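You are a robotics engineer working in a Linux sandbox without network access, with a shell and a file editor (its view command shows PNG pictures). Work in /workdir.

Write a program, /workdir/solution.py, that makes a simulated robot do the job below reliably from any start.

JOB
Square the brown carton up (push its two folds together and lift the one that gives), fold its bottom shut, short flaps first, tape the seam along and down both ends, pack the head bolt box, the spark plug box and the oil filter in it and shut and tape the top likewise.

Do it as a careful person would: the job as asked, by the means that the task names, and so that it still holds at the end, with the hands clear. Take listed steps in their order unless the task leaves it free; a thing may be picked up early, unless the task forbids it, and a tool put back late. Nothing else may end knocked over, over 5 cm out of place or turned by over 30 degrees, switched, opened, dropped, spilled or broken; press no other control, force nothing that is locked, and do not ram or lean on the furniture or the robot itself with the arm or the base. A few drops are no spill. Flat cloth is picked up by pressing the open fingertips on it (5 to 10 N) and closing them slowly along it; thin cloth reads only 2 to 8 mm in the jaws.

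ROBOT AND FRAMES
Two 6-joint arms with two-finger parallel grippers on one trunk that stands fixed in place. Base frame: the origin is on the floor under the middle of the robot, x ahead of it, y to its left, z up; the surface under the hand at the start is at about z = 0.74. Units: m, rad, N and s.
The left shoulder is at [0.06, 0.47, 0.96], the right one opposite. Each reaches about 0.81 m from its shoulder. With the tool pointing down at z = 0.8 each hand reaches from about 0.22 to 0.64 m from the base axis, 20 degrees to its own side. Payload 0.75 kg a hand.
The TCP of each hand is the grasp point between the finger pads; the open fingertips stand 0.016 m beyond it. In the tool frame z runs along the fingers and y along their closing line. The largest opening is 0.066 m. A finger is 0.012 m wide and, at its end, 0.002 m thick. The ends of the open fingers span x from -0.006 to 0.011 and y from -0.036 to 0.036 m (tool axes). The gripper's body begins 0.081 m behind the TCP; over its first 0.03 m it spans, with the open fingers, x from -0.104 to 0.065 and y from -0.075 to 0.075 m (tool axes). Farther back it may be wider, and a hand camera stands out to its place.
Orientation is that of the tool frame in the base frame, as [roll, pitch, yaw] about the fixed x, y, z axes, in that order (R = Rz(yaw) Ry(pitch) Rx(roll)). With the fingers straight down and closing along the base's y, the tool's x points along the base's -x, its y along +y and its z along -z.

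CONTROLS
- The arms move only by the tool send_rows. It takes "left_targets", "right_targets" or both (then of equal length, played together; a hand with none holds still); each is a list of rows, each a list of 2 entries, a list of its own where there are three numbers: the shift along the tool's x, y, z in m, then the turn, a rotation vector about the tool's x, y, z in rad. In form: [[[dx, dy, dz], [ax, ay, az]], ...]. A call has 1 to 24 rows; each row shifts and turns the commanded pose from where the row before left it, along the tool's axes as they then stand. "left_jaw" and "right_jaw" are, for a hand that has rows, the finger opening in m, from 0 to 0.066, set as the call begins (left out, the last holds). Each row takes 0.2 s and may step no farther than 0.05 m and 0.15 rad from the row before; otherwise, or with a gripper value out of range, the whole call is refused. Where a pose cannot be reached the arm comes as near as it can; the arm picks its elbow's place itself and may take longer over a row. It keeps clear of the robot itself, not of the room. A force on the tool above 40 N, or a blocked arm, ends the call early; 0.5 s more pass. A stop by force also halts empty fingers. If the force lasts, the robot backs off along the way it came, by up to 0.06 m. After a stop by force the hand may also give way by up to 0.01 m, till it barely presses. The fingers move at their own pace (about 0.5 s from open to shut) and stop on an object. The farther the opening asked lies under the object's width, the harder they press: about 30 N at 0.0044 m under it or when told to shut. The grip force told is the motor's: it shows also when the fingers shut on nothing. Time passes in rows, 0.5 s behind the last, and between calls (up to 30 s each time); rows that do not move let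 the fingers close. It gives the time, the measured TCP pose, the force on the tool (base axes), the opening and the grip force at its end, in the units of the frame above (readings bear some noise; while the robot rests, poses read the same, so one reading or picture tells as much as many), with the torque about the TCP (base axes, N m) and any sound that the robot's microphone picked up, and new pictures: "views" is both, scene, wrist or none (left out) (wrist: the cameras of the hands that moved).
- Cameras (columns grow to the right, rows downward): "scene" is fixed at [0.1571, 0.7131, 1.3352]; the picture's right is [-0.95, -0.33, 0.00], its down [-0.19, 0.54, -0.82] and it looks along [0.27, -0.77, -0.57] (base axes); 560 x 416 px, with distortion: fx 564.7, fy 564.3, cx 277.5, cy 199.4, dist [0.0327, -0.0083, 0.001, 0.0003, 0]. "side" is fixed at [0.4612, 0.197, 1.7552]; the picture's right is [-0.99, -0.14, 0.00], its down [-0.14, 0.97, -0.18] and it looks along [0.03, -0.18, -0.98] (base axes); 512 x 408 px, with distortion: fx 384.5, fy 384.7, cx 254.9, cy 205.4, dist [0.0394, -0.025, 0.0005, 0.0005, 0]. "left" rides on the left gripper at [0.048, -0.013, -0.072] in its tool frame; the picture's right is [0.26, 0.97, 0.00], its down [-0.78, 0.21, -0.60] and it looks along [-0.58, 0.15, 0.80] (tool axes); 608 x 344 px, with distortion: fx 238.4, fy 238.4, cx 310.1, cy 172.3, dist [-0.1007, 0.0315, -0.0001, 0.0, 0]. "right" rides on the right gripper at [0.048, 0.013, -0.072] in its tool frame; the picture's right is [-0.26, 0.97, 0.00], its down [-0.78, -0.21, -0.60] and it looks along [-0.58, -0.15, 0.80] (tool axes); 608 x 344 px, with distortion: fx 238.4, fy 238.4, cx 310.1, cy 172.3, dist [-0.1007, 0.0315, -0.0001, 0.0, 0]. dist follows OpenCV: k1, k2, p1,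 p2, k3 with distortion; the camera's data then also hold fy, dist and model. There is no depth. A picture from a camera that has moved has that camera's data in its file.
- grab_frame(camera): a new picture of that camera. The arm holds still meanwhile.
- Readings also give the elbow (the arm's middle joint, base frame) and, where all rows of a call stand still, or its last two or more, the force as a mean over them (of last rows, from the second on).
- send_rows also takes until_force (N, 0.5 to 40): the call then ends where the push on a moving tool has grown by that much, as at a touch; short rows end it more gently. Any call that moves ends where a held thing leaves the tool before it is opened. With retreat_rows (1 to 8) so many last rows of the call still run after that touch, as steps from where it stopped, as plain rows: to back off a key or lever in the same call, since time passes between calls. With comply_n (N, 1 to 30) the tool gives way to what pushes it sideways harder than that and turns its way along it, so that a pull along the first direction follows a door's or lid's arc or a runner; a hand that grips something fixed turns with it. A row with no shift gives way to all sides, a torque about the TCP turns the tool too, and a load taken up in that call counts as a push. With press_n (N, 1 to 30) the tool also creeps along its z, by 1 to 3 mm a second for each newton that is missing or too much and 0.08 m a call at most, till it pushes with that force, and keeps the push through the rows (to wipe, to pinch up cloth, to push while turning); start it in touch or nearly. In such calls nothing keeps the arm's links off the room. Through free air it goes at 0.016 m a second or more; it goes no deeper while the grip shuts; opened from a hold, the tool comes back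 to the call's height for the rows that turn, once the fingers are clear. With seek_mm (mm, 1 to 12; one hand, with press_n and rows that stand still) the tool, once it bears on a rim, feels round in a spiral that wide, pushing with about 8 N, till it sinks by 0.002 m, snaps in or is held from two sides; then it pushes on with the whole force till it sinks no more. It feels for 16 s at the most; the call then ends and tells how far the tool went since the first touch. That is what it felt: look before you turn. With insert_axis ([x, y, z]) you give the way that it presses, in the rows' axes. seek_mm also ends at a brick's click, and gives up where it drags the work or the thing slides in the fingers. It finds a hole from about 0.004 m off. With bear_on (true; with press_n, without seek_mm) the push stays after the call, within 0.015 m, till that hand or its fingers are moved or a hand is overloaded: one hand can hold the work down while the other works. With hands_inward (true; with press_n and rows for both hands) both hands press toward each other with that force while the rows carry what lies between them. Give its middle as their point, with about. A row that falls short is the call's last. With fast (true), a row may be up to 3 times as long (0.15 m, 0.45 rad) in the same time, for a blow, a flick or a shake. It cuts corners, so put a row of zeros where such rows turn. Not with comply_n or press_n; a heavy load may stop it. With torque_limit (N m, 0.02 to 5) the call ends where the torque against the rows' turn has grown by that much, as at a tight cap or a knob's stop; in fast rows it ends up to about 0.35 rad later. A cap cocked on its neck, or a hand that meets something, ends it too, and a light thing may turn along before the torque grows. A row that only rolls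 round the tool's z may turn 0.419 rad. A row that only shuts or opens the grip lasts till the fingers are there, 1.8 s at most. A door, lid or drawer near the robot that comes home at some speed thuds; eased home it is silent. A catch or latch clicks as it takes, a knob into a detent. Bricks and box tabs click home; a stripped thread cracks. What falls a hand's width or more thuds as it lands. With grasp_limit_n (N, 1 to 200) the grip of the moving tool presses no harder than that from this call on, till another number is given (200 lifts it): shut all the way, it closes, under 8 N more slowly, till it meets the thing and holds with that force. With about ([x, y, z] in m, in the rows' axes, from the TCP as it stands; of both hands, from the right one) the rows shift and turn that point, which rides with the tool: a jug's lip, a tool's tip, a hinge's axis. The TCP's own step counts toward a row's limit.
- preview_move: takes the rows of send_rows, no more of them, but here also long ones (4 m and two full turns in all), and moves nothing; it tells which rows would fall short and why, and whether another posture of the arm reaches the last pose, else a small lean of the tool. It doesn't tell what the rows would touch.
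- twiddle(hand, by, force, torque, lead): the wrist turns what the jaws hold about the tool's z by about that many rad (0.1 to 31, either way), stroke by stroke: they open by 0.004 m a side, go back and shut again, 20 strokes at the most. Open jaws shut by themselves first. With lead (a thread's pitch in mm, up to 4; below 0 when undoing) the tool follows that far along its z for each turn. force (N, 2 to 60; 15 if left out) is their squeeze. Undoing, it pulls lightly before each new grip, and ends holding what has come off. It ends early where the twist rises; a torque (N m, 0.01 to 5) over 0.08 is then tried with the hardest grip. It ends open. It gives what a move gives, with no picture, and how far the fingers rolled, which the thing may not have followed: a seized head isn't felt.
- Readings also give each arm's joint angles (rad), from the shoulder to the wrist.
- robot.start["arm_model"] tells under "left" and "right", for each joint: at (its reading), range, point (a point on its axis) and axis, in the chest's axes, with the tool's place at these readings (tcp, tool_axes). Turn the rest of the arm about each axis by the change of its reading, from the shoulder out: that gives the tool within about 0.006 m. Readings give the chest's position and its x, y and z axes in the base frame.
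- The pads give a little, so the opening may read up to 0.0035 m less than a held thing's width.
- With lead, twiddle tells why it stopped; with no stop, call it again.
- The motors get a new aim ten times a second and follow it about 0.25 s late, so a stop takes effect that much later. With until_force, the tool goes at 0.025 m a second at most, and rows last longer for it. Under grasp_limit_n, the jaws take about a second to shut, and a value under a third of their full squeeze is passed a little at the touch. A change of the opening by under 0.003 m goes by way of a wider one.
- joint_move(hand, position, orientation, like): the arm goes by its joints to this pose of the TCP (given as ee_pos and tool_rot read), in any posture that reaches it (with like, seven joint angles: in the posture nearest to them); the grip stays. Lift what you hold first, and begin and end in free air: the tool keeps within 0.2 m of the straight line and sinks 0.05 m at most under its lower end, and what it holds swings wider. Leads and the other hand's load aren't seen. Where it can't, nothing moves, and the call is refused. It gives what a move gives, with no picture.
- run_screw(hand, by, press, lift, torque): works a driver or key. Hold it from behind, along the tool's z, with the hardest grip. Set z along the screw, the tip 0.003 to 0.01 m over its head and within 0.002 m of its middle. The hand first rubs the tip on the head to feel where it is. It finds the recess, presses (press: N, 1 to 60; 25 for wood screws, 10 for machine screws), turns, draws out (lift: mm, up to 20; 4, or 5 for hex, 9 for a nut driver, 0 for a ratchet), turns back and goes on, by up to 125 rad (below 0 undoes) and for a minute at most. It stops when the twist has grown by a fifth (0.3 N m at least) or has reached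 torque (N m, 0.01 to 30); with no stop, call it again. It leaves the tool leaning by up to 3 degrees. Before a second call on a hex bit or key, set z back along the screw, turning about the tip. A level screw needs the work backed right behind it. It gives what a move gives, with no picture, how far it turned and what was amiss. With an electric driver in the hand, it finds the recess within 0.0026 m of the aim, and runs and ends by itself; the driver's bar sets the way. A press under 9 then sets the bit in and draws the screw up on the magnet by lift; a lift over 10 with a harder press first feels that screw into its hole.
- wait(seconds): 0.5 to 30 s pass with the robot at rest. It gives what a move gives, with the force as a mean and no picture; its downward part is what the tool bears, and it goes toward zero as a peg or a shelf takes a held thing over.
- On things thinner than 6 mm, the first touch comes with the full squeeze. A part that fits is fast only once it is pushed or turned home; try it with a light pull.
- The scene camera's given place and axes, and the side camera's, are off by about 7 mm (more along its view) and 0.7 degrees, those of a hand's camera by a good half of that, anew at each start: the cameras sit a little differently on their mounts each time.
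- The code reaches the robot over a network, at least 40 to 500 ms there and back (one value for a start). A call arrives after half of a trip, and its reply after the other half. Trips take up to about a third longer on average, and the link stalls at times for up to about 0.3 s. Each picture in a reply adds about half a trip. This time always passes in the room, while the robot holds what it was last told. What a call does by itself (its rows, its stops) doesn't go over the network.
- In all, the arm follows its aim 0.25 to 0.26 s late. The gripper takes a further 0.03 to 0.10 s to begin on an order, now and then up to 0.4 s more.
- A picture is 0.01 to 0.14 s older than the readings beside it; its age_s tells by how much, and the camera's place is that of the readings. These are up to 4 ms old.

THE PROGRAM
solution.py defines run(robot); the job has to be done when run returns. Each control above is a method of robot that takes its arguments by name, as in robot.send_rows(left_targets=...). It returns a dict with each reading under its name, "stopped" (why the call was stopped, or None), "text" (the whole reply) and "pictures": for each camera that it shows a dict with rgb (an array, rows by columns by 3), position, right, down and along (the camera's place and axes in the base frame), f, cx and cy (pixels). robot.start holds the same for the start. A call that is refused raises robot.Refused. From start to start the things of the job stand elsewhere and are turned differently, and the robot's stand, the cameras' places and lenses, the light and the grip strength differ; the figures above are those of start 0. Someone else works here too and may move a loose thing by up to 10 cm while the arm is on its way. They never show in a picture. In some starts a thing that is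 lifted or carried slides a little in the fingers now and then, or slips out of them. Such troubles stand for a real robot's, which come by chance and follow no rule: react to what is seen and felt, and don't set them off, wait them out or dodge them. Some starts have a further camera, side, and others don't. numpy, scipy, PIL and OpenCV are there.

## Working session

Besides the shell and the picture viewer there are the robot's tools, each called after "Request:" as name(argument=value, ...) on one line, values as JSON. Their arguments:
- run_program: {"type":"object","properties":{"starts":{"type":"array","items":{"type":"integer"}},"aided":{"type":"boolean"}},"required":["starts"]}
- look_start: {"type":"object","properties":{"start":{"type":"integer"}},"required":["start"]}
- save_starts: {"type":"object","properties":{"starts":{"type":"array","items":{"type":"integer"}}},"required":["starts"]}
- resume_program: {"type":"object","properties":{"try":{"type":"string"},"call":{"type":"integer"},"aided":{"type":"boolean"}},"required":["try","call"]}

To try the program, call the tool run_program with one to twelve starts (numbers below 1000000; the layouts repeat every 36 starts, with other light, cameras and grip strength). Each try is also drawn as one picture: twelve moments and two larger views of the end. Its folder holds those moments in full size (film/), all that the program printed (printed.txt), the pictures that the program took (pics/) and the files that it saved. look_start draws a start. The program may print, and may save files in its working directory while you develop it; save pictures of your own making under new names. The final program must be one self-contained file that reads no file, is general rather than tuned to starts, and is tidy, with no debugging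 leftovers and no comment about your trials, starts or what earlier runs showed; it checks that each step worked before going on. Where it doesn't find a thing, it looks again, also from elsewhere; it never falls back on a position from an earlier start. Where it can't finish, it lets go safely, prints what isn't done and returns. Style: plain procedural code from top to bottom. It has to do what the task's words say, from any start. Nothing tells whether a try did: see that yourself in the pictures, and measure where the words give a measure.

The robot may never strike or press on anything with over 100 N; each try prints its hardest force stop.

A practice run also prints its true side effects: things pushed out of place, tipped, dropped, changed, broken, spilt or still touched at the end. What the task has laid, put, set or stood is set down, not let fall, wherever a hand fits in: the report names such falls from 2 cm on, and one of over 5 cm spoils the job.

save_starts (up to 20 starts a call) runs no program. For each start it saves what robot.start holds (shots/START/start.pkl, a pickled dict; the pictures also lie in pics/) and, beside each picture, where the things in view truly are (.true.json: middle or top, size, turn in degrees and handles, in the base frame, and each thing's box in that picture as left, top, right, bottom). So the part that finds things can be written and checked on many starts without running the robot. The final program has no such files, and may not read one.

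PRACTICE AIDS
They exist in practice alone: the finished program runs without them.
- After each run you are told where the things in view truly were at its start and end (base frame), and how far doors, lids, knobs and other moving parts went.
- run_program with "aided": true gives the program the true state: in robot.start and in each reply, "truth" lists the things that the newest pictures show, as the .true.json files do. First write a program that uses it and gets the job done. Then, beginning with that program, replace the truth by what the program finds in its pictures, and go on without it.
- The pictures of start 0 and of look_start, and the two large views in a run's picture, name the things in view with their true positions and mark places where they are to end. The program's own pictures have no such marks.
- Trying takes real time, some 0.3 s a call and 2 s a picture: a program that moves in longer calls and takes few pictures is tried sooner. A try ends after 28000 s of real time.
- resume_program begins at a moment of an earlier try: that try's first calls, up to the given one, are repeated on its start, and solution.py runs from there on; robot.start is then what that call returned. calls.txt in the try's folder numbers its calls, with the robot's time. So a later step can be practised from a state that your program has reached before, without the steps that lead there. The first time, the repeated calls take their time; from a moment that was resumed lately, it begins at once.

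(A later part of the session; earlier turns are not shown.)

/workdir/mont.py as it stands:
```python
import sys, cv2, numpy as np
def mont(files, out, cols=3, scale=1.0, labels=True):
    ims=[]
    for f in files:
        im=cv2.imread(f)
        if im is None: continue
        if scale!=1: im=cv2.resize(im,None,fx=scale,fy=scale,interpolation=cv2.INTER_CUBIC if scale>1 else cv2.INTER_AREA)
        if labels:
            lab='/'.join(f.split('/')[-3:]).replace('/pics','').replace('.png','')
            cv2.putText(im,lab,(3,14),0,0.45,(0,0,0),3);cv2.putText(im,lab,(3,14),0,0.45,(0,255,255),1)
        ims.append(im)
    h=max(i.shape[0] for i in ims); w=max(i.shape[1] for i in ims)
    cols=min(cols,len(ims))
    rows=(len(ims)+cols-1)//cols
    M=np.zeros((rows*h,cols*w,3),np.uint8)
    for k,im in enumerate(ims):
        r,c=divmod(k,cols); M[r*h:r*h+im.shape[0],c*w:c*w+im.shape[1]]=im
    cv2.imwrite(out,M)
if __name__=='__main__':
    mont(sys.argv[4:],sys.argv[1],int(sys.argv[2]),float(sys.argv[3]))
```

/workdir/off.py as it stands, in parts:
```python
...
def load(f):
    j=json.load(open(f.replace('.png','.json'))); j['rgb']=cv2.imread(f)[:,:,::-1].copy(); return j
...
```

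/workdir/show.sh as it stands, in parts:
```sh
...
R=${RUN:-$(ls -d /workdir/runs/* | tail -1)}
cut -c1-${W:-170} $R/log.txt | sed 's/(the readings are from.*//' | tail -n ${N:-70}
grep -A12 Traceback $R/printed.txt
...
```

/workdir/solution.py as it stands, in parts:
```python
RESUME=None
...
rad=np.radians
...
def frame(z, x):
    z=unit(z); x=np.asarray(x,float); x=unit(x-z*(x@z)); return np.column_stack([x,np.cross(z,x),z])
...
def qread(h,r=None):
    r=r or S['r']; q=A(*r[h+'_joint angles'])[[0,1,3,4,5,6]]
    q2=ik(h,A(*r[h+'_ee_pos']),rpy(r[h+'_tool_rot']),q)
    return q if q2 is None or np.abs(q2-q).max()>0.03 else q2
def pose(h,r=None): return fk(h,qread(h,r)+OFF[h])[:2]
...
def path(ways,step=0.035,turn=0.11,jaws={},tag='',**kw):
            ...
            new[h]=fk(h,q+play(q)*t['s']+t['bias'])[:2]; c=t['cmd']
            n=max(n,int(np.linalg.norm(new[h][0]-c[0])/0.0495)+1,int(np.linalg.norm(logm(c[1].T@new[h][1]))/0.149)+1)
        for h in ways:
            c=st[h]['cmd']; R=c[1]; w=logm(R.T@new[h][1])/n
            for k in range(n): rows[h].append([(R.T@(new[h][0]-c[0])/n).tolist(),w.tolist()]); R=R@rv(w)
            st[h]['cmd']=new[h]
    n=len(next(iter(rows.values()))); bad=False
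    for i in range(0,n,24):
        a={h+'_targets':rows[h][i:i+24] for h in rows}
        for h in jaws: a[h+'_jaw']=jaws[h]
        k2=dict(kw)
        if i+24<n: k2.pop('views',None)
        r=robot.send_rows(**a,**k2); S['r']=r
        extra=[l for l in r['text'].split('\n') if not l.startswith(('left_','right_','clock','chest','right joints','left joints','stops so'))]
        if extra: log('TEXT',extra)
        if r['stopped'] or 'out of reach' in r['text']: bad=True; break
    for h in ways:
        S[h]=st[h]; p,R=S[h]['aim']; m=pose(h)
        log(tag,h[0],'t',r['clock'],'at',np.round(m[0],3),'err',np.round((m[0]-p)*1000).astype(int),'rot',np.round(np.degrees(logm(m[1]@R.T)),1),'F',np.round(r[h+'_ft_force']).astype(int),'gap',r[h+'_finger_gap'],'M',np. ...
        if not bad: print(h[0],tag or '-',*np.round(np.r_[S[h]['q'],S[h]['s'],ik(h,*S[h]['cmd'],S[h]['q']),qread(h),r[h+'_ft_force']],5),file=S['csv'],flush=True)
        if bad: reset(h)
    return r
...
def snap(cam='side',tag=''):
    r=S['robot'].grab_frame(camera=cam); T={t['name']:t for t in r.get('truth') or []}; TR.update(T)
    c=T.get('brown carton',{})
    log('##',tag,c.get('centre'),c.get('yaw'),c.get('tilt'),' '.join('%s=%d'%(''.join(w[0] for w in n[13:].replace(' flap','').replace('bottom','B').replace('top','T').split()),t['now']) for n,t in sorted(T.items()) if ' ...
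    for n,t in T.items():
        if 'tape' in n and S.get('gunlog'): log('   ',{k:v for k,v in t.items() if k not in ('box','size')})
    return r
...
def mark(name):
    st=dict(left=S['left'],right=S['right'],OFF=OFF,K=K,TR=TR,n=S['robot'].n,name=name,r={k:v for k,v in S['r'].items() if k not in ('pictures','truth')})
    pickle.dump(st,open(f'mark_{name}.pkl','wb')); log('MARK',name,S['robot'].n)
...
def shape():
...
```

View /workdir/v/a.png

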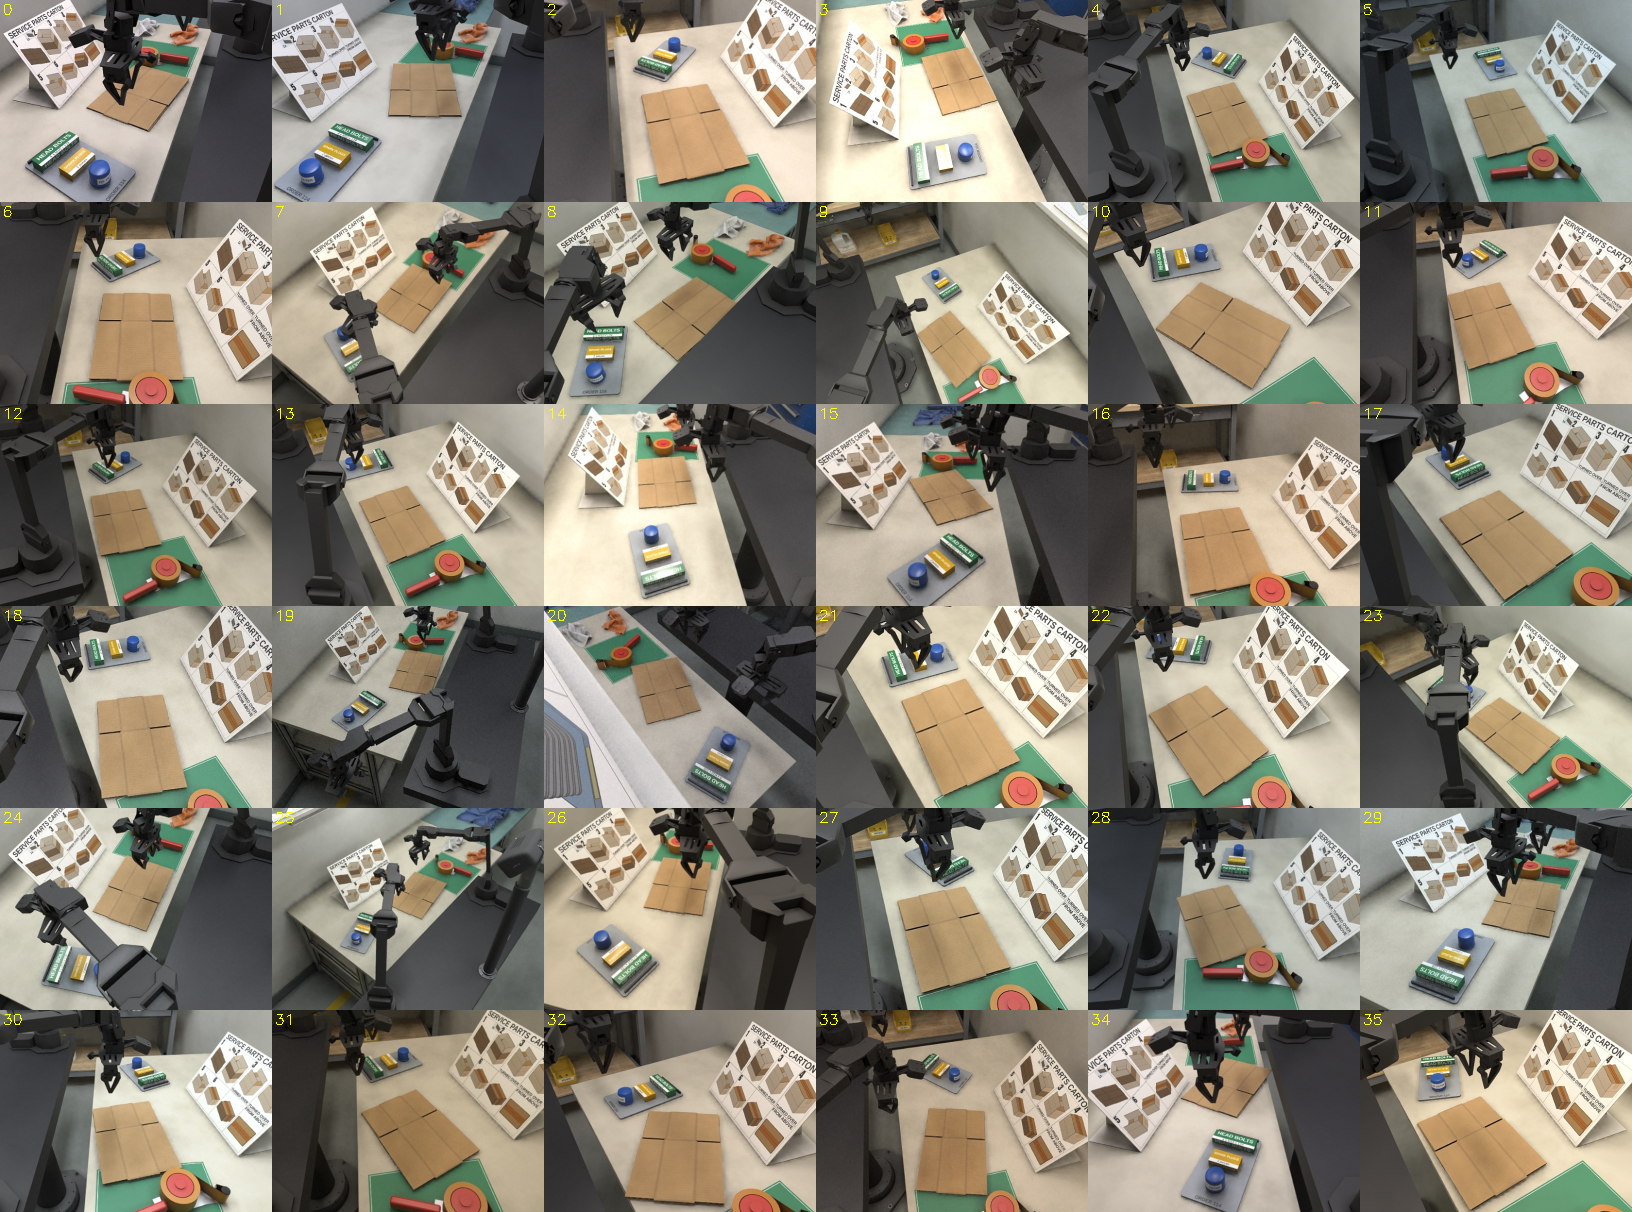

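```bash
cd /workdir && python3 mont.py v/a.png 2 1.3 shots/24/pics/000_left.png shots/24/pics/000_right.png shots/3/pics/000_left.png shots/14/pics/000_right.png shots/20/pics/000_left.png shots/21/pics/000_left.png; python3 - <<'E'
import json,glob
for s in (0,9,21):
    T={}
    for f in glob.glob(f'/workdir/shots/{s}/pics/*.true.json'):
        for t in json.load(open(f))['things']: T[t['name']]=t
    print(s,[(k,v.get('centre'),v.get('size'),v.get('yaw')) for k,v in T.items() if 'carton' not in k])
E
```

```text
0 [('head bolt box', [0.543, 0.262, 0.763], [0.138, 0.04, 0.03], -105.0), ('spark plug box', [0.465, 0.282, 0.761], [0.09, 0.048, 0.026], -105.0), ('oil filter', [0.389, 0.302, 0.775], [0.056, 0.056, 0.054], -105.0), ('order board', [0.46, 0.283, 0.749], [0.16, 0.27, 0.018], -105.0)]
9 [('head bolt box', [0.641, 0.112, 0.763], [0.138, 0.04, 0.03], -167.0), ('spark plug box', [0.623, 0.19, 0.761], [0.09, 0.048, 0.026], -167.0), ('oil filter', [0.605, 0.267, 0.775], [0.056, 0.056, 0.054], -167.0)]
21 [('head bolt box', [0.413, 0.058, 0.763], [0.138, 0.04, 0.03], 78.0), ('spark plug box', [0.491, 0.042, 0.761], [0.09, 0.048, 0.026], 78.0), ('oil filter', [0.568, 0.026, 0.775], [0.056, 0.056, 0.054], 78.0), ('order board', [0.496, 0.041, 0.749], [0.16, 0.27, 0.018], 78.0)]
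```

View /workdir/v/a.png

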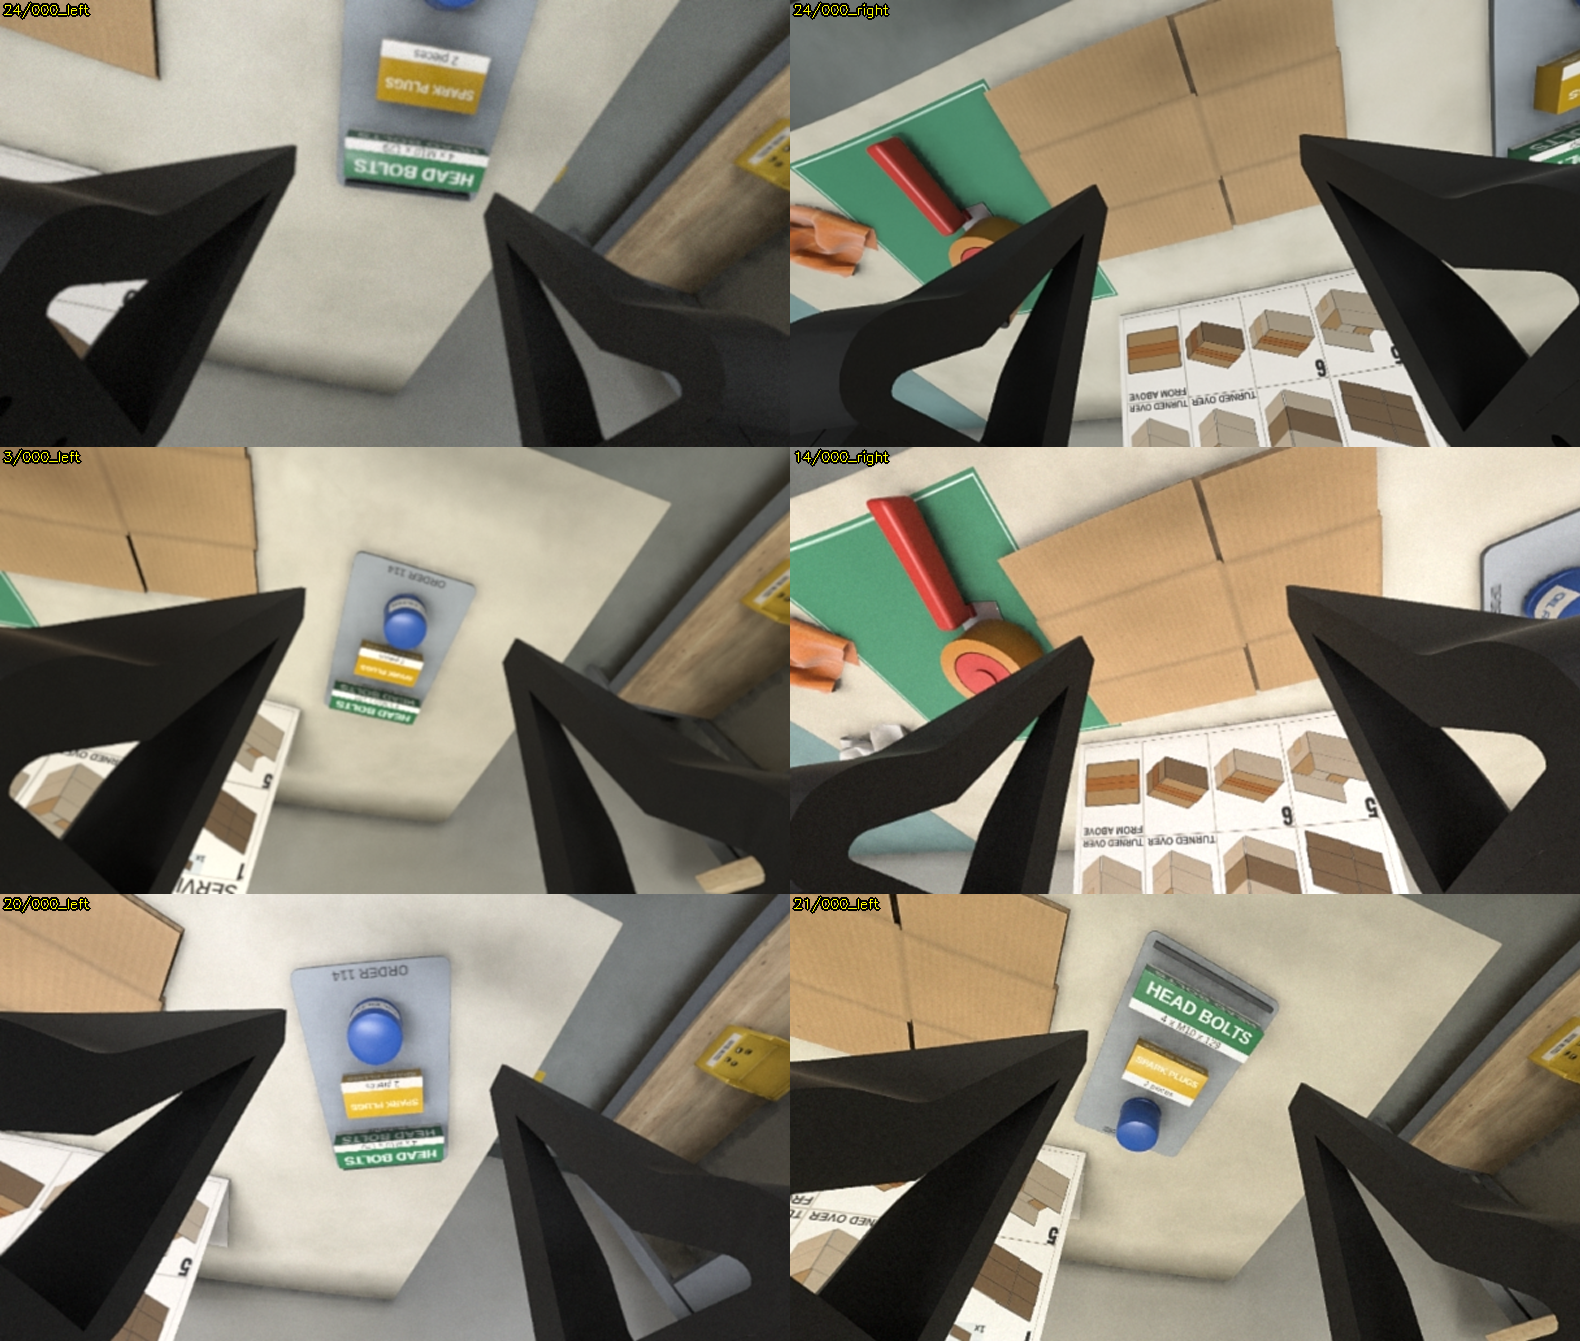

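```bash
mkdir -p /workdir/src && cd /workdir && cat > src/a_geometry.py <<'E'
"""Squares up a carton, tapes its bottom, packs three parts in it and tapes its top.

Lengths are in m. A pose is a 4 x 4 matrix in the base frame. Angles are in degrees,
except for joint angles and rotation vectors, which are in rad.
"""
from itertools import product

import cv2
import numpy as np
from scipy.ndimage import map_coordinates
from scipy.optimize import least_squares
from scipy.spatial.transform import Rotation

EX, EY, EZ = np.eye(3)
TABLE = 0.74
HANDS = ('left', 'right')
SIDE = {'left': 1, 'right': -1}
OTHER = {'left': 'right', 'right': 'left'}


# ---------------------------------------------------------------- geometry

def vec(*values):
    return np.array(values, float)


def unit(v):
    return v / np.linalg.norm(v, axis=-1, keepdims=True)


def sin(angle):
    return np.sin(np.radians(angle))


def cos(angle):
    return np.cos(np.radians(angle))


def wrap(angle, period=360):
    return (angle + period / 2) % period - period / 2


def shift(x, y=None, z=None):
    """The pose that moves by a vector, or a stack of such poses."""
    p = np.asarray(x, float) if y is None else np.stack(np.broadcast_arrays(x, y, z), -1)
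    T = np.zeros(p.shape[:-1] + (4, 4)) + np.eye(4)
    T[..., :3, 3] = p
    return T


def turn(axis, angle):
    """The pose that turns about the axis 'x', 'y' or 'z', or a stack of such poses."""
    i, j = {'x': (1, 2), 'y': (2, 0), 'z': (0, 1)}[axis]
    T = np.zeros(np.shape(angle) + (4, 4)) + np.eye(4)
    T[..., i, i] = T[..., j, j] = cos(angle)
    T[..., j, i] = sin(angle)
    T[..., i, j] = -sin(angle)
    return T


def twist(position, rotation_vector):
    T = shift(position)
    T[:3, :3] = cv2.Rodrigues(np.array(rotation_vector, float))[0]
    return T


def rotation_vector(T):
    return Rotation.from_matrix(T[..., :3, :3]).as_rotvec()


def inverse(T):
    return np.linalg.inv(T)


def origin(T):
    return T[..., :3, 3]


def axis(T, i):
    return T[..., :3, i]


def apply(T, points):
    return np.asarray(points, float) @ np.swapaxes(T[..., :3, :3], -1, -2) + (origin(T) if T.ndim == 2 else origin(T)[..., None, :])


def at(position, T):
    """The orientation of T at another position."""
    return shift(position - origin(T)) @ T


def heading(direction):
    return np.degrees(np.arctan2(direction[..., 1], direction[..., 0]))


def lying(x, y, yaw, z=TABLE):
    return shift(x, y, z) @ turn('z', yaw)


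def pointing(azimuth, dip, spin=0):
    """A tool orientation. With no spin the fingers close level and the camera is underneath."""
    return turn('z', azimuth) @ turn('y', 90 + np.asarray(dip, float)) @ turn('z', spin)


def subdivide(ways, step, angle):
    """Fills in poses between those of each hand's way, equally many for all hands."""
    ways = {hand: np.array(way) for hand, way in ways.items()}
    turns = {hand: rotation_vector(inverse(way[:-1]) @ way[1:]) for hand, way in ways.items()}
    counts = np.max([np.maximum(np.linalg.norm(np.diff(origin(way), axis=0), axis=1) / step,
                                np.linalg.norm(turns[hand], axis=1) / angle) for hand, way in ways.items()], axis=0)
    counts = np.maximum(np.ceil(counts - 1e-6), 1).astype(int)
    leg = np.repeat(np.arange(len(counts)), counts)
    part = np.concatenate([np.arange(1, n + 1) / n for n in counts])[:, None]
    filled = {}
    for hand, way in ways.items():
        poses = shift(origin(way[leg]) * (1 - part) + origin(way[leg + 1]) * part)
        poses[:, :3, :3] = way[leg, :3, :3] @ Rotation.from_rotvec(turns[hand][leg] * part).as_matrix()
        filled[hand] = np.concatenate([way[:1], poses])
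    return filled


E
cat > src/b_arms.py <<'E'
# ---------------------------------------------------------------- the arms

SHOULDER = {'left': vec(0.06, 0.47, 0.9605), 'right': vec(0.06, -0.47, 0.9605)}
UPPER_ARM, FOREARM, WRIST, ELBOW_SET = 0.30594, 0.30, 0.20, 0.1974
LOWEST = vec(-3.054, -1.815, 0.035, -3.054, -1.8326, -3.054)
HIGHEST = vec(3.054, 1.2217, 3.1067, 3.054, 2.199, 3.054)
FINGER_END = 0.016
WIDE = 0.066

# Spheres (x, y, z, radius) in the tool frame; those of a finger move out with half the opening.
FINGER_SPHERES = np.array([[0, 0.001, 0.011, 0.006], [0, 0.003, -0.005, 0.009], [0, 0.007, -0.025, 0.014], [0, 0.012, -0.05, 0.02]])
BODY_SPHERES = np.array([[0, y, -0.094, 0.02] for y in (-0.058, -0.03, 0, 0.03, 0.058)]
                        + [[0.048, 0, -0.092, 0.022], [-0.065, 0, -0.125, 0.027], [-0.093, 0, -0.125, 0.027],
                           [0, 0, -0.125, 0.034], [0, 0, -0.16, 0.036], [0, 0, -0.2, 0.045]])

ROBOT = {}
ARM = {hand: {'offset': np.zeros(6), 'load': np.zeros((0, 4))} for hand in HANDS}
OBSTACLES = {'table': [(shift(0.5, 0, TABLE - 0.5), vec(2, 2, 0.5))],
             'trunk': [(shift(-0.03, 0, 0.6), vec(0.2, 0.6, 0.25))]}


def forward(hand, q):
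    """The tool's pose and the elbow's place for joint angles, or for a stack of them."""
    a = np.degrees(np.moveaxis(np.asarray(q, float), -1, 0))
    s = -SIDE[hand]
    base = turn('z', s * a[0])
    elbow = SHOULDER[hand] + UPPER_ARM * axis(base @ turn('y', a[1] + np.degrees(ELBOW_SET)), 2)
    forearm = shift(elbow) @ base @ turn('y', a[1] + a[2]) @ shift(0, 0, FOREARM)
    return forearm @ turn('z', s * a[3]) @ turn('y', a[4]) @ turn('z', s * a[5]) @ shift(0, 0, WRIST), elbow


def joints(hand, T, bend):
    """The joint angles for poses, with the wrist bent to the side `bend`, and how far they are from a limit."""
    s = -SIDE[hand]
    d = origin(T) - WRIST * axis(T, 2) - SHOULDER[hand]
    stretch = ((d * d).sum(-1) - UPPER_ARM ** 2 - FOREARM ** 2) / (2 * UPPER_ARM * FOREARM)
    elbow = np.arccos(np.clip(stretch, -1, 1))
    swing = np.arctan2(d[..., 1], d[..., 0])
    lean = (np.arctan2(np.hypot(d[..., 0], d[..., 1]), d[..., 2])
            - np.arctan2(FOREARM * np.sin(elbow), UPPER_ARM + FOREARM * np.cos(elbow)))
    M = turn('y', -np.degrees(lean + elbow)) @ turn('z', -np.degrees(swing)) @ T
    q = np.stack([s * swing, lean - ELBOW_SET, elbow + ELBOW_SET,
                  s * np.arctan2(bend * M[..., 1, 2], bend * M[..., 0, 2]),
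                  bend * np.arccos(np.clip(M[..., 2, 2], -1, 1)),
                  s * np.arctan2(bend * M[..., 2, 1], -bend * M[..., 2, 0])], -1)
    read = q - ARM[hand]['offset']
    limits = np.minimum(np.minimum(q, read) - LOWEST, HIGHEST - np.maximum(q, read)).min(-1)
    return q, np.minimum.reduce([limits, np.abs(q[..., 4]) - 0.12, elbow - 0.2 - np.maximum(stretch - 1, 0)])


def follow(hand, poses, bend):
    """The joint angles along a way, and their least distance from a limit."""
    q, margin = joints(hand, poses, bend)
    jump = np.abs(np.diff(q, axis=0)).max() if len(q) > 1 else 0
    return q, min(margin.min(), 1.0 - jump)


def bend_of(hand):
    return 1 if ARM[hand]['q'][4] >= 0 else -1


def spheres(hand, q, jaw=None):
    """Centres and radii of spheres round the hand, its load and the forearm, for a stack of joint angles."""
    T, elbow = forward(hand, q)
    finger = FINGER_SPHERES + vec(0, (ARM[hand]['jaw'] if jaw is None else jaw) / 2, 0, 0)
    hand_spheres = np.vstack([finger, finger * vec(1, -1, 1, 1), BODY_SPHERES, ARM[hand]['load']])
    wrist = origin(T) - WRIST * axis(T, 2)
    forearm = np.stack([wrist + (elbow - wrist) * part for part in (0.2, 0.4, 0.6, 0.8, 1)], -2)
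    return np.concatenate([apply(T, hand_spheres[:, :3]), forearm], -2), np.r_[hand_spheres[:, 3], [0.045] * 5]


def distance(points, boxes):
    """How far points lie outside the nearest of some boxes (pose, half sizes)."""
    least = np.full(points.shape[:-1], np.inf)
    for T, half in boxes:
        d = np.abs((points - origin(T)) @ T[:3, :3]) - half
        least = np.minimum(least, np.linalg.norm(np.maximum(d, 0), axis=-1) + np.minimum(d.max(-1), 0))
    return least


def room(hand, q, jaw=None, touching=(), other=None):
    """The free space round an arm for a stack of joint angles. The fingers and their load may meet what is `touching`.

    `other` gives the joint angles of the other arm, if it is not to stay where it is.
    """
    centres, radii = spheres(hand, q, jaw)
    body = slice(2 * len(FINGER_SPHERES), 2 * len(FINGER_SPHERES) + len(BODY_SPHERES))
    free = np.full(len(q), np.inf)
    for name, boxes in OBSTACLES.items():
        part = body if name in touching else slice(None)
        free = np.minimum(free, (distance(centres[:, part], boxes) - radii[part]).min(-1))
    theirs, their_radii = spheres(OTHER[hand], ARM[OTHER[hand]]['q'][None] if other is None else other)
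    apart = np.linalg.norm(centres[:, :, None] - theirs[:, None], axis=-1) - radii[:, None] - their_radii
    return np.minimum(free, apart.min((1, 2)) - 0.01)


def motor_joints(hand, reply):
    """The joint angles as the motors read them, refined by the tool's pose."""
    coarse = vec(*reply[hand + '_joint angles'])[[0, 1, 3, 4, 5, 6]]
    fine = joints(hand, read_pose(hand, reply), 1 if coarse[4] >= 0 else -1)[0]
    return fine if np.abs(fine - coarse).max() < 0.03 else coarse


def read_pose(hand, reply):
    return twist(reply[hand + '_ee_pos'], Rotation.from_euler('xyz', reply[hand + '_tool_rot']).as_rotvec())


def where(hand):
    """Where the tool truly is."""
    return forward(hand, motor_joints(hand, ROBOT['reply']) + ARM[hand]['offset'])[0]


def opening(hand):
    return ROBOT['reply'][hand + '_finger_gap']


def aim(hand, by=0):
    """Where the tool was last sent, shifted."""
    return shift(by + np.zeros(3)) @ ARM[hand]['aim']


def lag(hand):
    return origin(aim(hand)) - origin(where(hand))


def command_for(hand, q, drag):
    """The pose to command so that the joints come to rest at q, although their friction holds them back."""
    play = vec(0.0035, 0.0135 + 0.012 * abs(np.sin(q[1] + ELBOW_SET)), 0.008, 0.003, 0.004, 0.003)
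    return forward(hand, q - ARM[hand]['offset'] + play * drag)[0]


def take_bearings(hand):
    """Takes the place at which a free arm rests as the result of its last command."""
    arm = ARM[hand]
    arm['q'] = motor_joints(hand, ROBOT['reply']) + arm['offset']
    arm['command'] = command_for(hand, arm['q'], arm['drag'])


def start_arms(robot):
    ROBOT.update(robot=robot, reply=robot.start)
    for hand in HANDS:
        ARM[hand].update(drag=np.zeros(6), jaw=opening(hand), aim=where(hand))
        take_bearings(hand)


def send(paths, jaws=None, **options):
    """Drives the arms through stacks of joint angles. Gives the text of the replies."""
    rows = {hand: [] for hand in paths}
    for step in zip(*paths.values()):
        goals, pieces = {}, 1
        for hand, q in zip(paths, step):
            arm = ARM[hand]
            arm['drag'] = np.clip(arm['drag'] + (q - arm['q']) / 0.001, -1, 1)
            arm['q'] = q
            goals[hand] = command_for(hand, q, arm['drag'])
            change = inverse(arm['command']) @ goals[hand]
            pieces = max(pieces, int(max(np.linalg.norm(origin(change)) / 0.0495, np.linalg.norm(rotation_vector(change)) / 0.149)) + 1)
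        for hand, goal in goals.items():
            change = inverse(ARM[hand]['command']) @ goal
            move, spin = origin(change) / pieces, rotation_vector(change) / pieces
            rows[hand] += [[apply(twist(0 * EZ, -k * spin), move).tolist(), spin.tolist()] for k in range(pieces)]
            ARM[hand]['command'] = goal
    for hand in paths:
        ARM[hand]['aim'] = forward(hand, ARM[hand]['q'])[0]
    for hand, jaw in (jaws or {}).items():
        ARM[hand]['jaw'] = jaw
        options[hand + '_jaw'] = float(jaw)
    text = ''
    for first in range(0, len(rows[hand]), 24):
        reply = ROBOT['robot'].send_rows(**{hand + '_targets': rows[hand][first:first + 24] for hand in rows}, **options)
        ROBOT['reply'] = reply
        text += reply['text']
        dbg_reply(paths)
        if reply['stopped'] or 'out of reach' in reply['text']:
            for hand in paths:
                ARM[hand].update(drag=np.zeros(6), aim=where(hand))
                take_bearings(hand)
            raise RuntimeError('a move was cut short: %s' % (reply['stopped'] or 'out of reach'))
    return text


def press(ways, step=0.01, jaws=None, **options):
    """Moves the hands through lists of poses, in touch with something or about to be."""
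    ways = subdivide({hand: [aim(hand)] + list(way) for hand, way in ways.items()}, step, min(0.12, step * 6))
    paths = {}
    for hand, way in ways.items():
        q, margin = follow(hand, way, bend_of(hand))
        if margin < min(-0.1, follow(hand, way[:1], bend_of(hand))[1]):
            raise RuntimeError('the %s arm cannot follow its way' % hand)
        paths[hand] = q[1:]
    return send(paths, jaws, **options)


def glide(ways, step=0.03, jaws=None, **options):
    """Moves the hands through lists of poses in free air."""
    press(ways, step, jaws, **options)
    for hand in ways:
        take_bearings(hand)


def settle(*hands):
    """Corrects what the last free move fell short by."""
    for _ in range(3):
        astray = [hand for hand in hands if np.linalg.norm(lag(hand)) > 0.0015]
        if astray:
            glide({hand: [aim(hand)] for hand in astray})


def set_jaws(jaws, **options):
    press({hand: [aim(hand)] * 3 for hand in jaws}, jaws=jaws, **options)


def wait(seconds):
    ROBOT['reply'] = ROBOT['robot'].wait(seconds=seconds)


def feel(directions, farthest, step=0.003, give=0.003):
    """Advances the hands in small steps until each falls behind. Gives the poses of those that met something."""
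    before = {hand: lag(hand) @ d for hand, d in directions.items()}
    met = {}
    for _ in range(round(farthest / step)):
        going = {hand: d for hand, d in directions.items() if hand not in met}
        if going:
            press({hand: [aim(hand, step * d)] for hand, d in going.items()})
        met.update({hand: where(hand) for hand, d in going.items() if lag(hand) @ d - before[hand] > give})
    return met


def joint_path(hand, corners):
    """Joint angles along straight lines between corners. The wrist passes its straight pose by itself."""
    stops = [corners[0]]
    for b in corners[1:]:
        a = stops[-1]
        if a[4] * b[4] < 0:
            middle = a + (b - a) * a[4] / (a[4] - b[4])
            stops += [middle + vec(0, 0, 0, 0, 0.17 * np.sign(end[4]), 0) for end in (a, b)]
        stops.append(b)
    path = [stops[0][None]]
    for a, b in zip(stops, stops[1:]):
        T = forward(hand, np.linspace(a, b, 9))[0]
        length = np.linalg.norm(np.diff(origin(T), axis=0), axis=1).max() / 0.038
        angle = np.linalg.norm(rotation_vector(inverse(T[:-1]) @ T[1:]), axis=1).max() / 0.125
        path.append(np.linspace(a, b, int(max(8 * length, 8 * angle, np.abs(b - a).max() / 0.14)) + 2)[1:])
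    return np.vstack(path)


def route(hand, goal, jaw):
    """A short way by the joints to the goal that keeps clear of everything, or None."""
    start = ARM[hand]['q']
    jaw = max(jaw, ARM[hand]['jaw'])
    ends = room(hand, np.array([start, goal]), jaw)
    chance = np.random.default_rng(0)
    for tried in range(400):
        spread = min(tried / 60, 1)
        between = [start + (goal - start) * part + spread * (chance.normal(size=6) * vec(0.25, 0.2, 0.25, 0.2, 0.3, 0.2) - vec(0, 0.25, 0, 0, 0, 0))
                   for part in (chance.uniform(0, 0.15), chance.uniform(0.85, 1))] if tried else []
        between = [np.clip(q, LOWEST + vec(0.15, 0.15, 0.5, 0.15, 0.15, 0.15), HIGHEST - 0.15) for q in between]
        if any(abs(q[4]) < 0.2 for q in between):
            continue
        path = joint_path(hand, [start] + between + [goal])
        steps = np.abs(np.diff(path, axis=0)).max(1)
        gone = np.r_[0, np.cumsum(steps)]
        needed = np.minimum(0.04, np.minimum(ends[0] + 0.06 * gone, ends[1] + 0.06 * (gone[-1] - gone))) - 0.004
        if (room(hand, path, jaw) >= needed).all():
            return path[1:]
    return None


def travel(hand, goal, jaw=WIDE):
    """Takes a hand through free air to joint angles. The other hand makes way if it has to and can."""
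    path = route(hand, goal, jaw) if room(hand, goal[None], jaw)[0] > -0.005 else None
    if path is None and not ARM[OTHER[hand]].get('busy'):
        park(OTHER[hand])
    path = route(hand, goal, jaw) if path is None else path
    if path is None:
        raise RuntimeError('no free way for the %s arm' % hand)
    send({hand: path}, {hand: jaw})
    take_bearings(hand)


def park(hand):
    goal = joints(hand, shift(0.33, 0.42 * SIDE[hand], 1.06) @ pointing(0, 80), 1)[0]
    path = route(hand, goal, ARM[hand]['jaw'])
    if path is None:
        raise RuntimeError('no free way for the %s arm' % hand)
    send({hand: path})
    take_bearings(hand)


def rate(ways, jaws, touching=(), bends=None):
    """How well the hands can follow these ways: 1 at best, below 0 if they cannot. Also gives their first joint angles."""
    ways = subdivide({hand: list(way) + [way[-1]] for hand, way in ways.items()}, 0.04, 0.2)
    paths, marks = {}, [1]
    for hand, way in ways.items():
        now = bend_of(hand)
        options = [(bend,) + follow(hand, way, bend) for bend in ([bends[hand]] if hand in (bends or {}) else (now, -now))]
        _, paths[hand], margin = max(options, key=lambda option: min(option[2], 0.3) + 0.02 * (option[0] == now))
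        marks.append(margin / 0.3)
    if min(marks) > -1:
        for hand, q in paths.items():
            aside = None if ARM[OTHER[hand]].get('busy') else vec(-1.5, 0, 1, 0, 1, 0)[None]
            marks.append(room(hand, q, jaws[hand], touching, paths.get(OTHER[hand], aside)).min() / 0.025)
    return min(marks), {hand: q[0] for hand, q in paths.items()}


def best(options, ways_of, jaws, touching=(), bends=None):
    """The option whose ways rate best. Options are (cost, choice), and a cost of 1 outweighs the whole rating."""
    top, chosen = -np.inf, None
    for cost, choice in sorted(options, key=lambda option: option[0]):
        if 1 - cost <= top:
            break
        mark = rate(ways_of(choice), jaws, touching, bends)[0]
        if mark - cost - (mark < 0) > top:
            top, chosen = mark - cost - (mark < 0), (mark, choice)
    dbg('best', ways_of.__name__, chosen)
    return chosen


def approach(ways, jaws, touching=()):
    """Brings the hands to the first poses of their ways, in a posture from which they can follow them."""
    goals = rate(ways, jaws, touching)[1]
    order = sorted(goals, key=lambda hand: -room(hand, goals[hand][None], jaws[hand])[0])
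    for _ in range(2):
        for hand in order:
            if np.abs(goals[hand] - ARM[hand]['q']).max() > 0.1 or ARM[hand]['jaw'] != jaws[hand]:
                travel(hand, goals[hand], jaws[hand])
    glide({hand: way[:1] for hand, way in ways.items()})


E
cat > dev/hooks.py <<'E'
import pickle, base64, time, traceback, sys
DEV = {'log': None, 'n': 0, 'truth': {}, 't0': time.time()}
def _f(v):
    if isinstance(v, np.ndarray):
        if v.shape == (4, 4): return 'T(%s|%s)' % (np.round(origin(v), 3), np.round(Rotation.from_matrix(v[:3, :3]).as_euler('xyz', degrees=True)).astype(int))
        return np.array2string(v, precision=3, suppress_small=True, max_line_width=300)
    if isinstance(v, (float, np.floating)): return '%.4g' % v
    if isinstance(v, (tuple, list)): return '(' + ' '.join(_f(x) for x in v) + ')'
    if isinstance(v, dict): return '{' + ' '.join('%s:%s' % (k, _f(x)) for k, x in v.items()) + '}'
    return str(v)
def dbg(*a):
    if DEV['log'] is None: DEV['log'] = open('log.txt', 'w') if 'OFFLINE' not in globals() else sys.stdout
    print(*[_f(x) for x in a], file=DEV['log'], flush=True)
def dbg_reply(paths):
    r = ROBOT['reply']
    extra = [l.split(' (the readings')[0] for l in r['text'].split('\n') if l and not l.startswith(('left_', 'right_', 'clock', 'chest', 'right joints', 'left joints', 'stops so'))]
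    s = '  .%d t%.0f' % (DEV['n'], r['clock'])
    for h in paths:
        m = where(h); a = forward(h, ARM[h]['q'])[0]
        s += ' %s %s e%s r%s F%s g%.1f' % (h[0], np.round(origin(m), 3), np.round((origin(m) - origin(a)) * 1000).astype(int), np.round(np.degrees(rotation_vector(m @ inverse(a)))).astype(int), np.round(r[h + '_ft_force']).astype(int), r[h + '_finger_gap'] * 1000)
    dbg(s, *extra)
class Counter:
    def __init__(s, r): s._r = r
    def __getattr__(s, k):
        v = getattr(s._r, k)
        if k in ('start', 'Refused'): return v
        def f(*a, **kw):
            DEV['n'] += 1; r = v(*a, **kw)
            DEV['fresh'] = {t['name']: t for t in r.get('truth') or []} or DEV.get('fresh', {})
            DEV['truth'].update(DEV['fresh'])
            return r
        return f
STATE = ('ARM', 'OBSTACLES', 'CAMERA', 'JOB')
def dbg_mark(name):
    st = {k: globals()[k] for k in STATE if k in globals()}
    st.update(n=DEV['n'], name=name, truth=DEV['truth'], reply={k: v for k, v in ROBOT['reply'].items() if k not in ('pictures', 'truth')})
    pickle.dump(st, open('mark_%s.pkl' % name, 'wb')); dbg('MARK', name, DEV['n'], 'real %.0f s' % (time.time() - DEV['t0']), 'cpu %.0f' % time.process_time())
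def dbg_begin(robot):
    DEV['truth'].update({t['name']: t for t in robot.start.get('truth') or []})
    start_arms(Counter(robot))
    if not RESUME: return None
    st = pickle.loads(base64.b64decode(RESUME)); DEV['n'] = st['n']; DEV['truth'].update(st['truth']); ROBOT['reply'] = st['reply']
    for k in STATE:
        if k in st: globals()[k].clear(); globals()[k].update(st[k])
    return st['name']
def dbg_truth(tag='', cam='side'):
    """an extra picture, only for the truth"""
    try: r = ROBOT['robot'].grab_frame(camera=cam)
    except Exception: r = ROBOT['robot'].grab_frame(camera='scene')
    dbg_state(tag)
def dbg_state(tag=''):
    T = DEV.get('fresh', {}); c = T.get('brown carton', {})
    dbg('##', tag, c.get('centre'), c.get('yaw'), c.get('tilt'), ' '.join('%s=%d' % (''.join(w[0] for w in n[13:].replace(' flap', '').replace('bottom', 'B').replace('top', 'T').split()), t['now']) for n, t in sorted(T.items()) if 'now' in t))
E
cat > mk2.py <<'E'
#!/usr/bin/env python3
# mk2.py [dev files...] [@run:mark] | final
import sys,base64,pickle,glob,re
out=''.join(open(f).read() for f in sorted(glob.glob('/workdir/src/*.py')));res='RESUME=None\n'
if sys.argv[1:]==['final']:
    out=''.join(l for l in out.splitlines(True) if not l.strip().startswith('dbg')); assert 'dbg' not in out
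    out=out.rstrip('\n')+'\n'
else:
    out+=open('/workdir/dev/hooks.py').read()
    for a in sys.argv[1:]:
        if a.startswith('@'):
            run,m=a[1:].split(':'); d=sorted(glob.glob(f'/workdir/runs/{run}*'))[-1]; b=open(f'{d}/mark_{m}.pkl','rb').read()
            res='RESUME=%r\n'%base64.b64encode(b).decode(); print('resume',d.split('/')[-1],pickle.loads(b)['n'])
        else: out+=open(f'/workdir/dev/{a}.py').read()
    out+=res
open('/workdir/solution.py','w').write(out); compile(out,'s','exec')
E
chmod +x mk2.py
cat > dev/s1.py <<'E'
def viewpoints(hand, target, span):
    az, dip, spin = np.array(list(product(range(-150, 181, 30), (85, 68, 52, 38), range(0, 360, 45)))).T
    R = pointing(az, dip, spin)
    sight = apply(R, vec(-0.29, 0.08 * SIDE[hand], 0.95)[None])[:, 0]
    eye = apply(R, vec(0.048, -0.013 * SIDE[hand], -0.072)[None])[:, 0]
    T = (shift(target - span * sight - eye) @ R)[sight[:, 2] < -0.6]
    q, margin = [np.concatenate(v) for v in zip(joints(hand, T, 1), joints(hand, T, -1))]
    q = q[margin > 0.15]
    return q[room(hand, q, WIDE) > 0.045]
def run(robot):
    dbg_begin(robot); D=[]
    def shot(cam):
        r = ROBOT['robot'].grab_frame(camera=cam); ROBOT['reply']=r
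        D.append(dict(cam=cam, pic=r['pictures'][cam], reply={k:v for k,v in r.items() if k not in ('pictures',)}, drag=ARM[cam]['drag'].copy() if cam in ARM else None))
    OBSTACLES['things']=[(shift(0.45,0,0.74),vec(0.3,0.8,0.07))]
    OBSTACLES['leaflet']=[(shift(0.6,-0.12,0.74)@turn('y',20)@shift(0.1,0,0.15),vec(0.1,0.3,0.2))]
    for h in HANDS: park(h)
    for cam in ('scene','left','right','side'):
        try: shot(cam)
        except Exception as e: dbg(e)
    T=DEV['truth']; c=T.get('brown carton')
    o=apply(lying(*c['centre'][:2],c['yaw']),vec(0.075,0,0)) if c else vec(0.44,-0.18,0.74)
    for h in HANDS:
        Q=viewpoints(h,o,0.33); dbg(h,len(Q)); chosen=[Q[np.abs(Q-ARM[h]['q']).sum(1).argmin()]]
        W=vec(2,2,2,1,1,0.7); feat=lambda q: np.concatenate([2*q[...,:3],forward(h,q)[0][...,:3,:3].reshape(q.shape[:-1]+(9,))*0.6,0.5*np.sign(q[...,4:5])],-1)
        for k in range(6): chosen.append(Q[np.min([np.linalg.norm(feat(Q)-feat(q),axis=1) for q in chosen],axis=0).argmax()])
        while chosen:
            q=chosen.pop(int(np.argmin([np.abs(q-ARM[h]['q']).max() for q in chosen]))); dbg('view',np.degrees(q).round())
            try: travel(h,q)
            except RuntimeError as e: dbg('ERR',e)
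            dbg('  got',np.degrees(ARM[h]['q']).round()); shot(h)
        name,default=('spark plug box',vec(0.47,0.2,0.76)) if h=='left' else ('red tape gun',vec(0.47,-0.5,0.77))
        Q=viewpoints(h,vec(*T[name]['centre']) if name in T else default,0.27)
        travel(h,Q[np.abs(Q-ARM[h]['q']).sum(1).argmin()]); shot(h)
        park(h)
    pickle.dump((D,T),open('survey.pkl','wb')); dbg_mark('end')
E
./mk2.py s1
```

```text
(no output)
```

Request:
run_program(starts=[24], aided=true)

```text
start 24: the program ran to its end; ended at 111 s after 49 calls; force stops 0; side effects: none; picture: runs/054_start24/film.png
truly, at the start (base frame, m): brown carton middle [0.418, -0.036, 0.742], turned -90.0 degrees; head bolt box middle [0.532, 0.33, 0.763], turned -78.0 degrees; brown carton inside top [0.373, -0.036, 0.818], turned -90.0 degrees; spark plug box middle [0.454, 0.313, 0.761], turned -78.0 degrees; oil filter middle [0.376, 0.297, 0.775], turned -78.0 degrees; order board middle [0.449, 0.312, 0.749], turned -78.0 degrees; brown carton left bottom flap middle [0.333, -0.001, 0.748], turned to 0.0 degrees (shut 90.0, open 0.0); brown carton front bottom flap middle [0.329, -0.036, 0.742], turned to 0.0 degrees (shut 90.0, open 0.0); brown carton left wall middle [0.418, -0.001, 0.748], turned to 2.0 degrees (shut 90.0, open 0.0); brown carton back bottom flap middle [0.329, -0.186, 0.751], turned to 0.0 degrees (shut 90.0, open 0.0); brown carton back wall middle [0.418, -0.186, 0.751], turned to 178.0 degrees (shut 90.0, open 0.0); brown carton left top flap middle [0.503, -0.001, 0.748], turned to 0.0 degrees (shut 90.0, open 0.0); brown carton front top flap middle [0.507, -0.036, 0.742], turned to 0.0 degrees (shut 90.0, open 0.0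); brown carton back top flap middle [0.507, -0.186, 0.751], turned to 0.0 degrees (shut 90.0, open 0.0); red tape gun middle [0.448, -0.42, 0.769], turned 0.0 degrees
truly, at the end (base frame, m): brown carton middle [0.418, -0.036, 0.742], turned -90.0 degrees; head bolt box middle [0.532, 0.33, 0.763], turned -78.0 degrees; brown carton inside top [0.373, -0.036, 0.818], turned -90.0 degrees; spark plug box middle [0.454, 0.313, 0.761], turned -78.0 degrees; oil filter middle [0.376, 0.297, 0.775], turned -78.0 degrees; red tape gun middle [0.448, -0.42, 0.769], turned 0.0 degrees; order board middle [0.449, 0.312, 0.749], turned -78.0 degrees; brown carton right wall middle [0.418, -0.221, 0.744], turned to 2.0 degrees (shut 90.0, open 0.0); brown carton back bottom flap middle [0.329, -0.186, 0.751], turned to 0.0 degrees (shut 90.0, open 0.0); brown carton back wall middle [0.418, -0.186, 0.751], turned to 178.0 degrees (shut 90.0, open 0.0); brown carton right top flap middle [0.503, -0.221, 0.744], turned to -0.0 degrees (shut 90.0, open 0.0); brown carton back top flap middle [0.507, -0.186, 0.751], turned to 0.0 degrees (shut 90.0, open 0.0); orange wiping cloth middle [0.365, -0.746, 0.755], its own corners [[0.321, -0.867, 0.75], [0.36, -0.788, 0.741], [0.43, -0.643, 0.741], [0.461, -0.765, 0.741]], 32% lying open
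truly, parts that move: brown carton left bottom flap turns from 90 (shut) to 0 (open) degrees: 0 at the start, 0 to 0 on the way, 0 at the end; brown carton front bottom flap turns from 90 (shut) to 0 (open) degrees: 0 at the start, 0 to 0 on the way, 0 at the end; brown carton left wall turns from 90 (shut) to 0 (open) degrees: 2 at the start, 2 to 2 on the way, 2 at the end; brown carton back bottom flap turns from 90 (shut) to 0 (open) degrees: 0 at the start, 0 to 0 on the way, 0 at the end; brown carton back wall turns from 90 (shut) to 0 (open) degrees: 178 at the start, 178 to 178 on the way, 178 at the end; brown carton left top flap turns from 90 (shut) to 0 (open) degrees: 0 at the start, 0 to 0 on the way, 0 at the end; brown carton front top flap turns from 90 (shut) to 0 (open) degrees: 0 at the start, 0 to 0 on the way, 0 at the end; brown carton back top flap turns from 90 (shut) to 0 (open) degrees: 0 at the start, 0 to 0 on the way, 0 at the end
```

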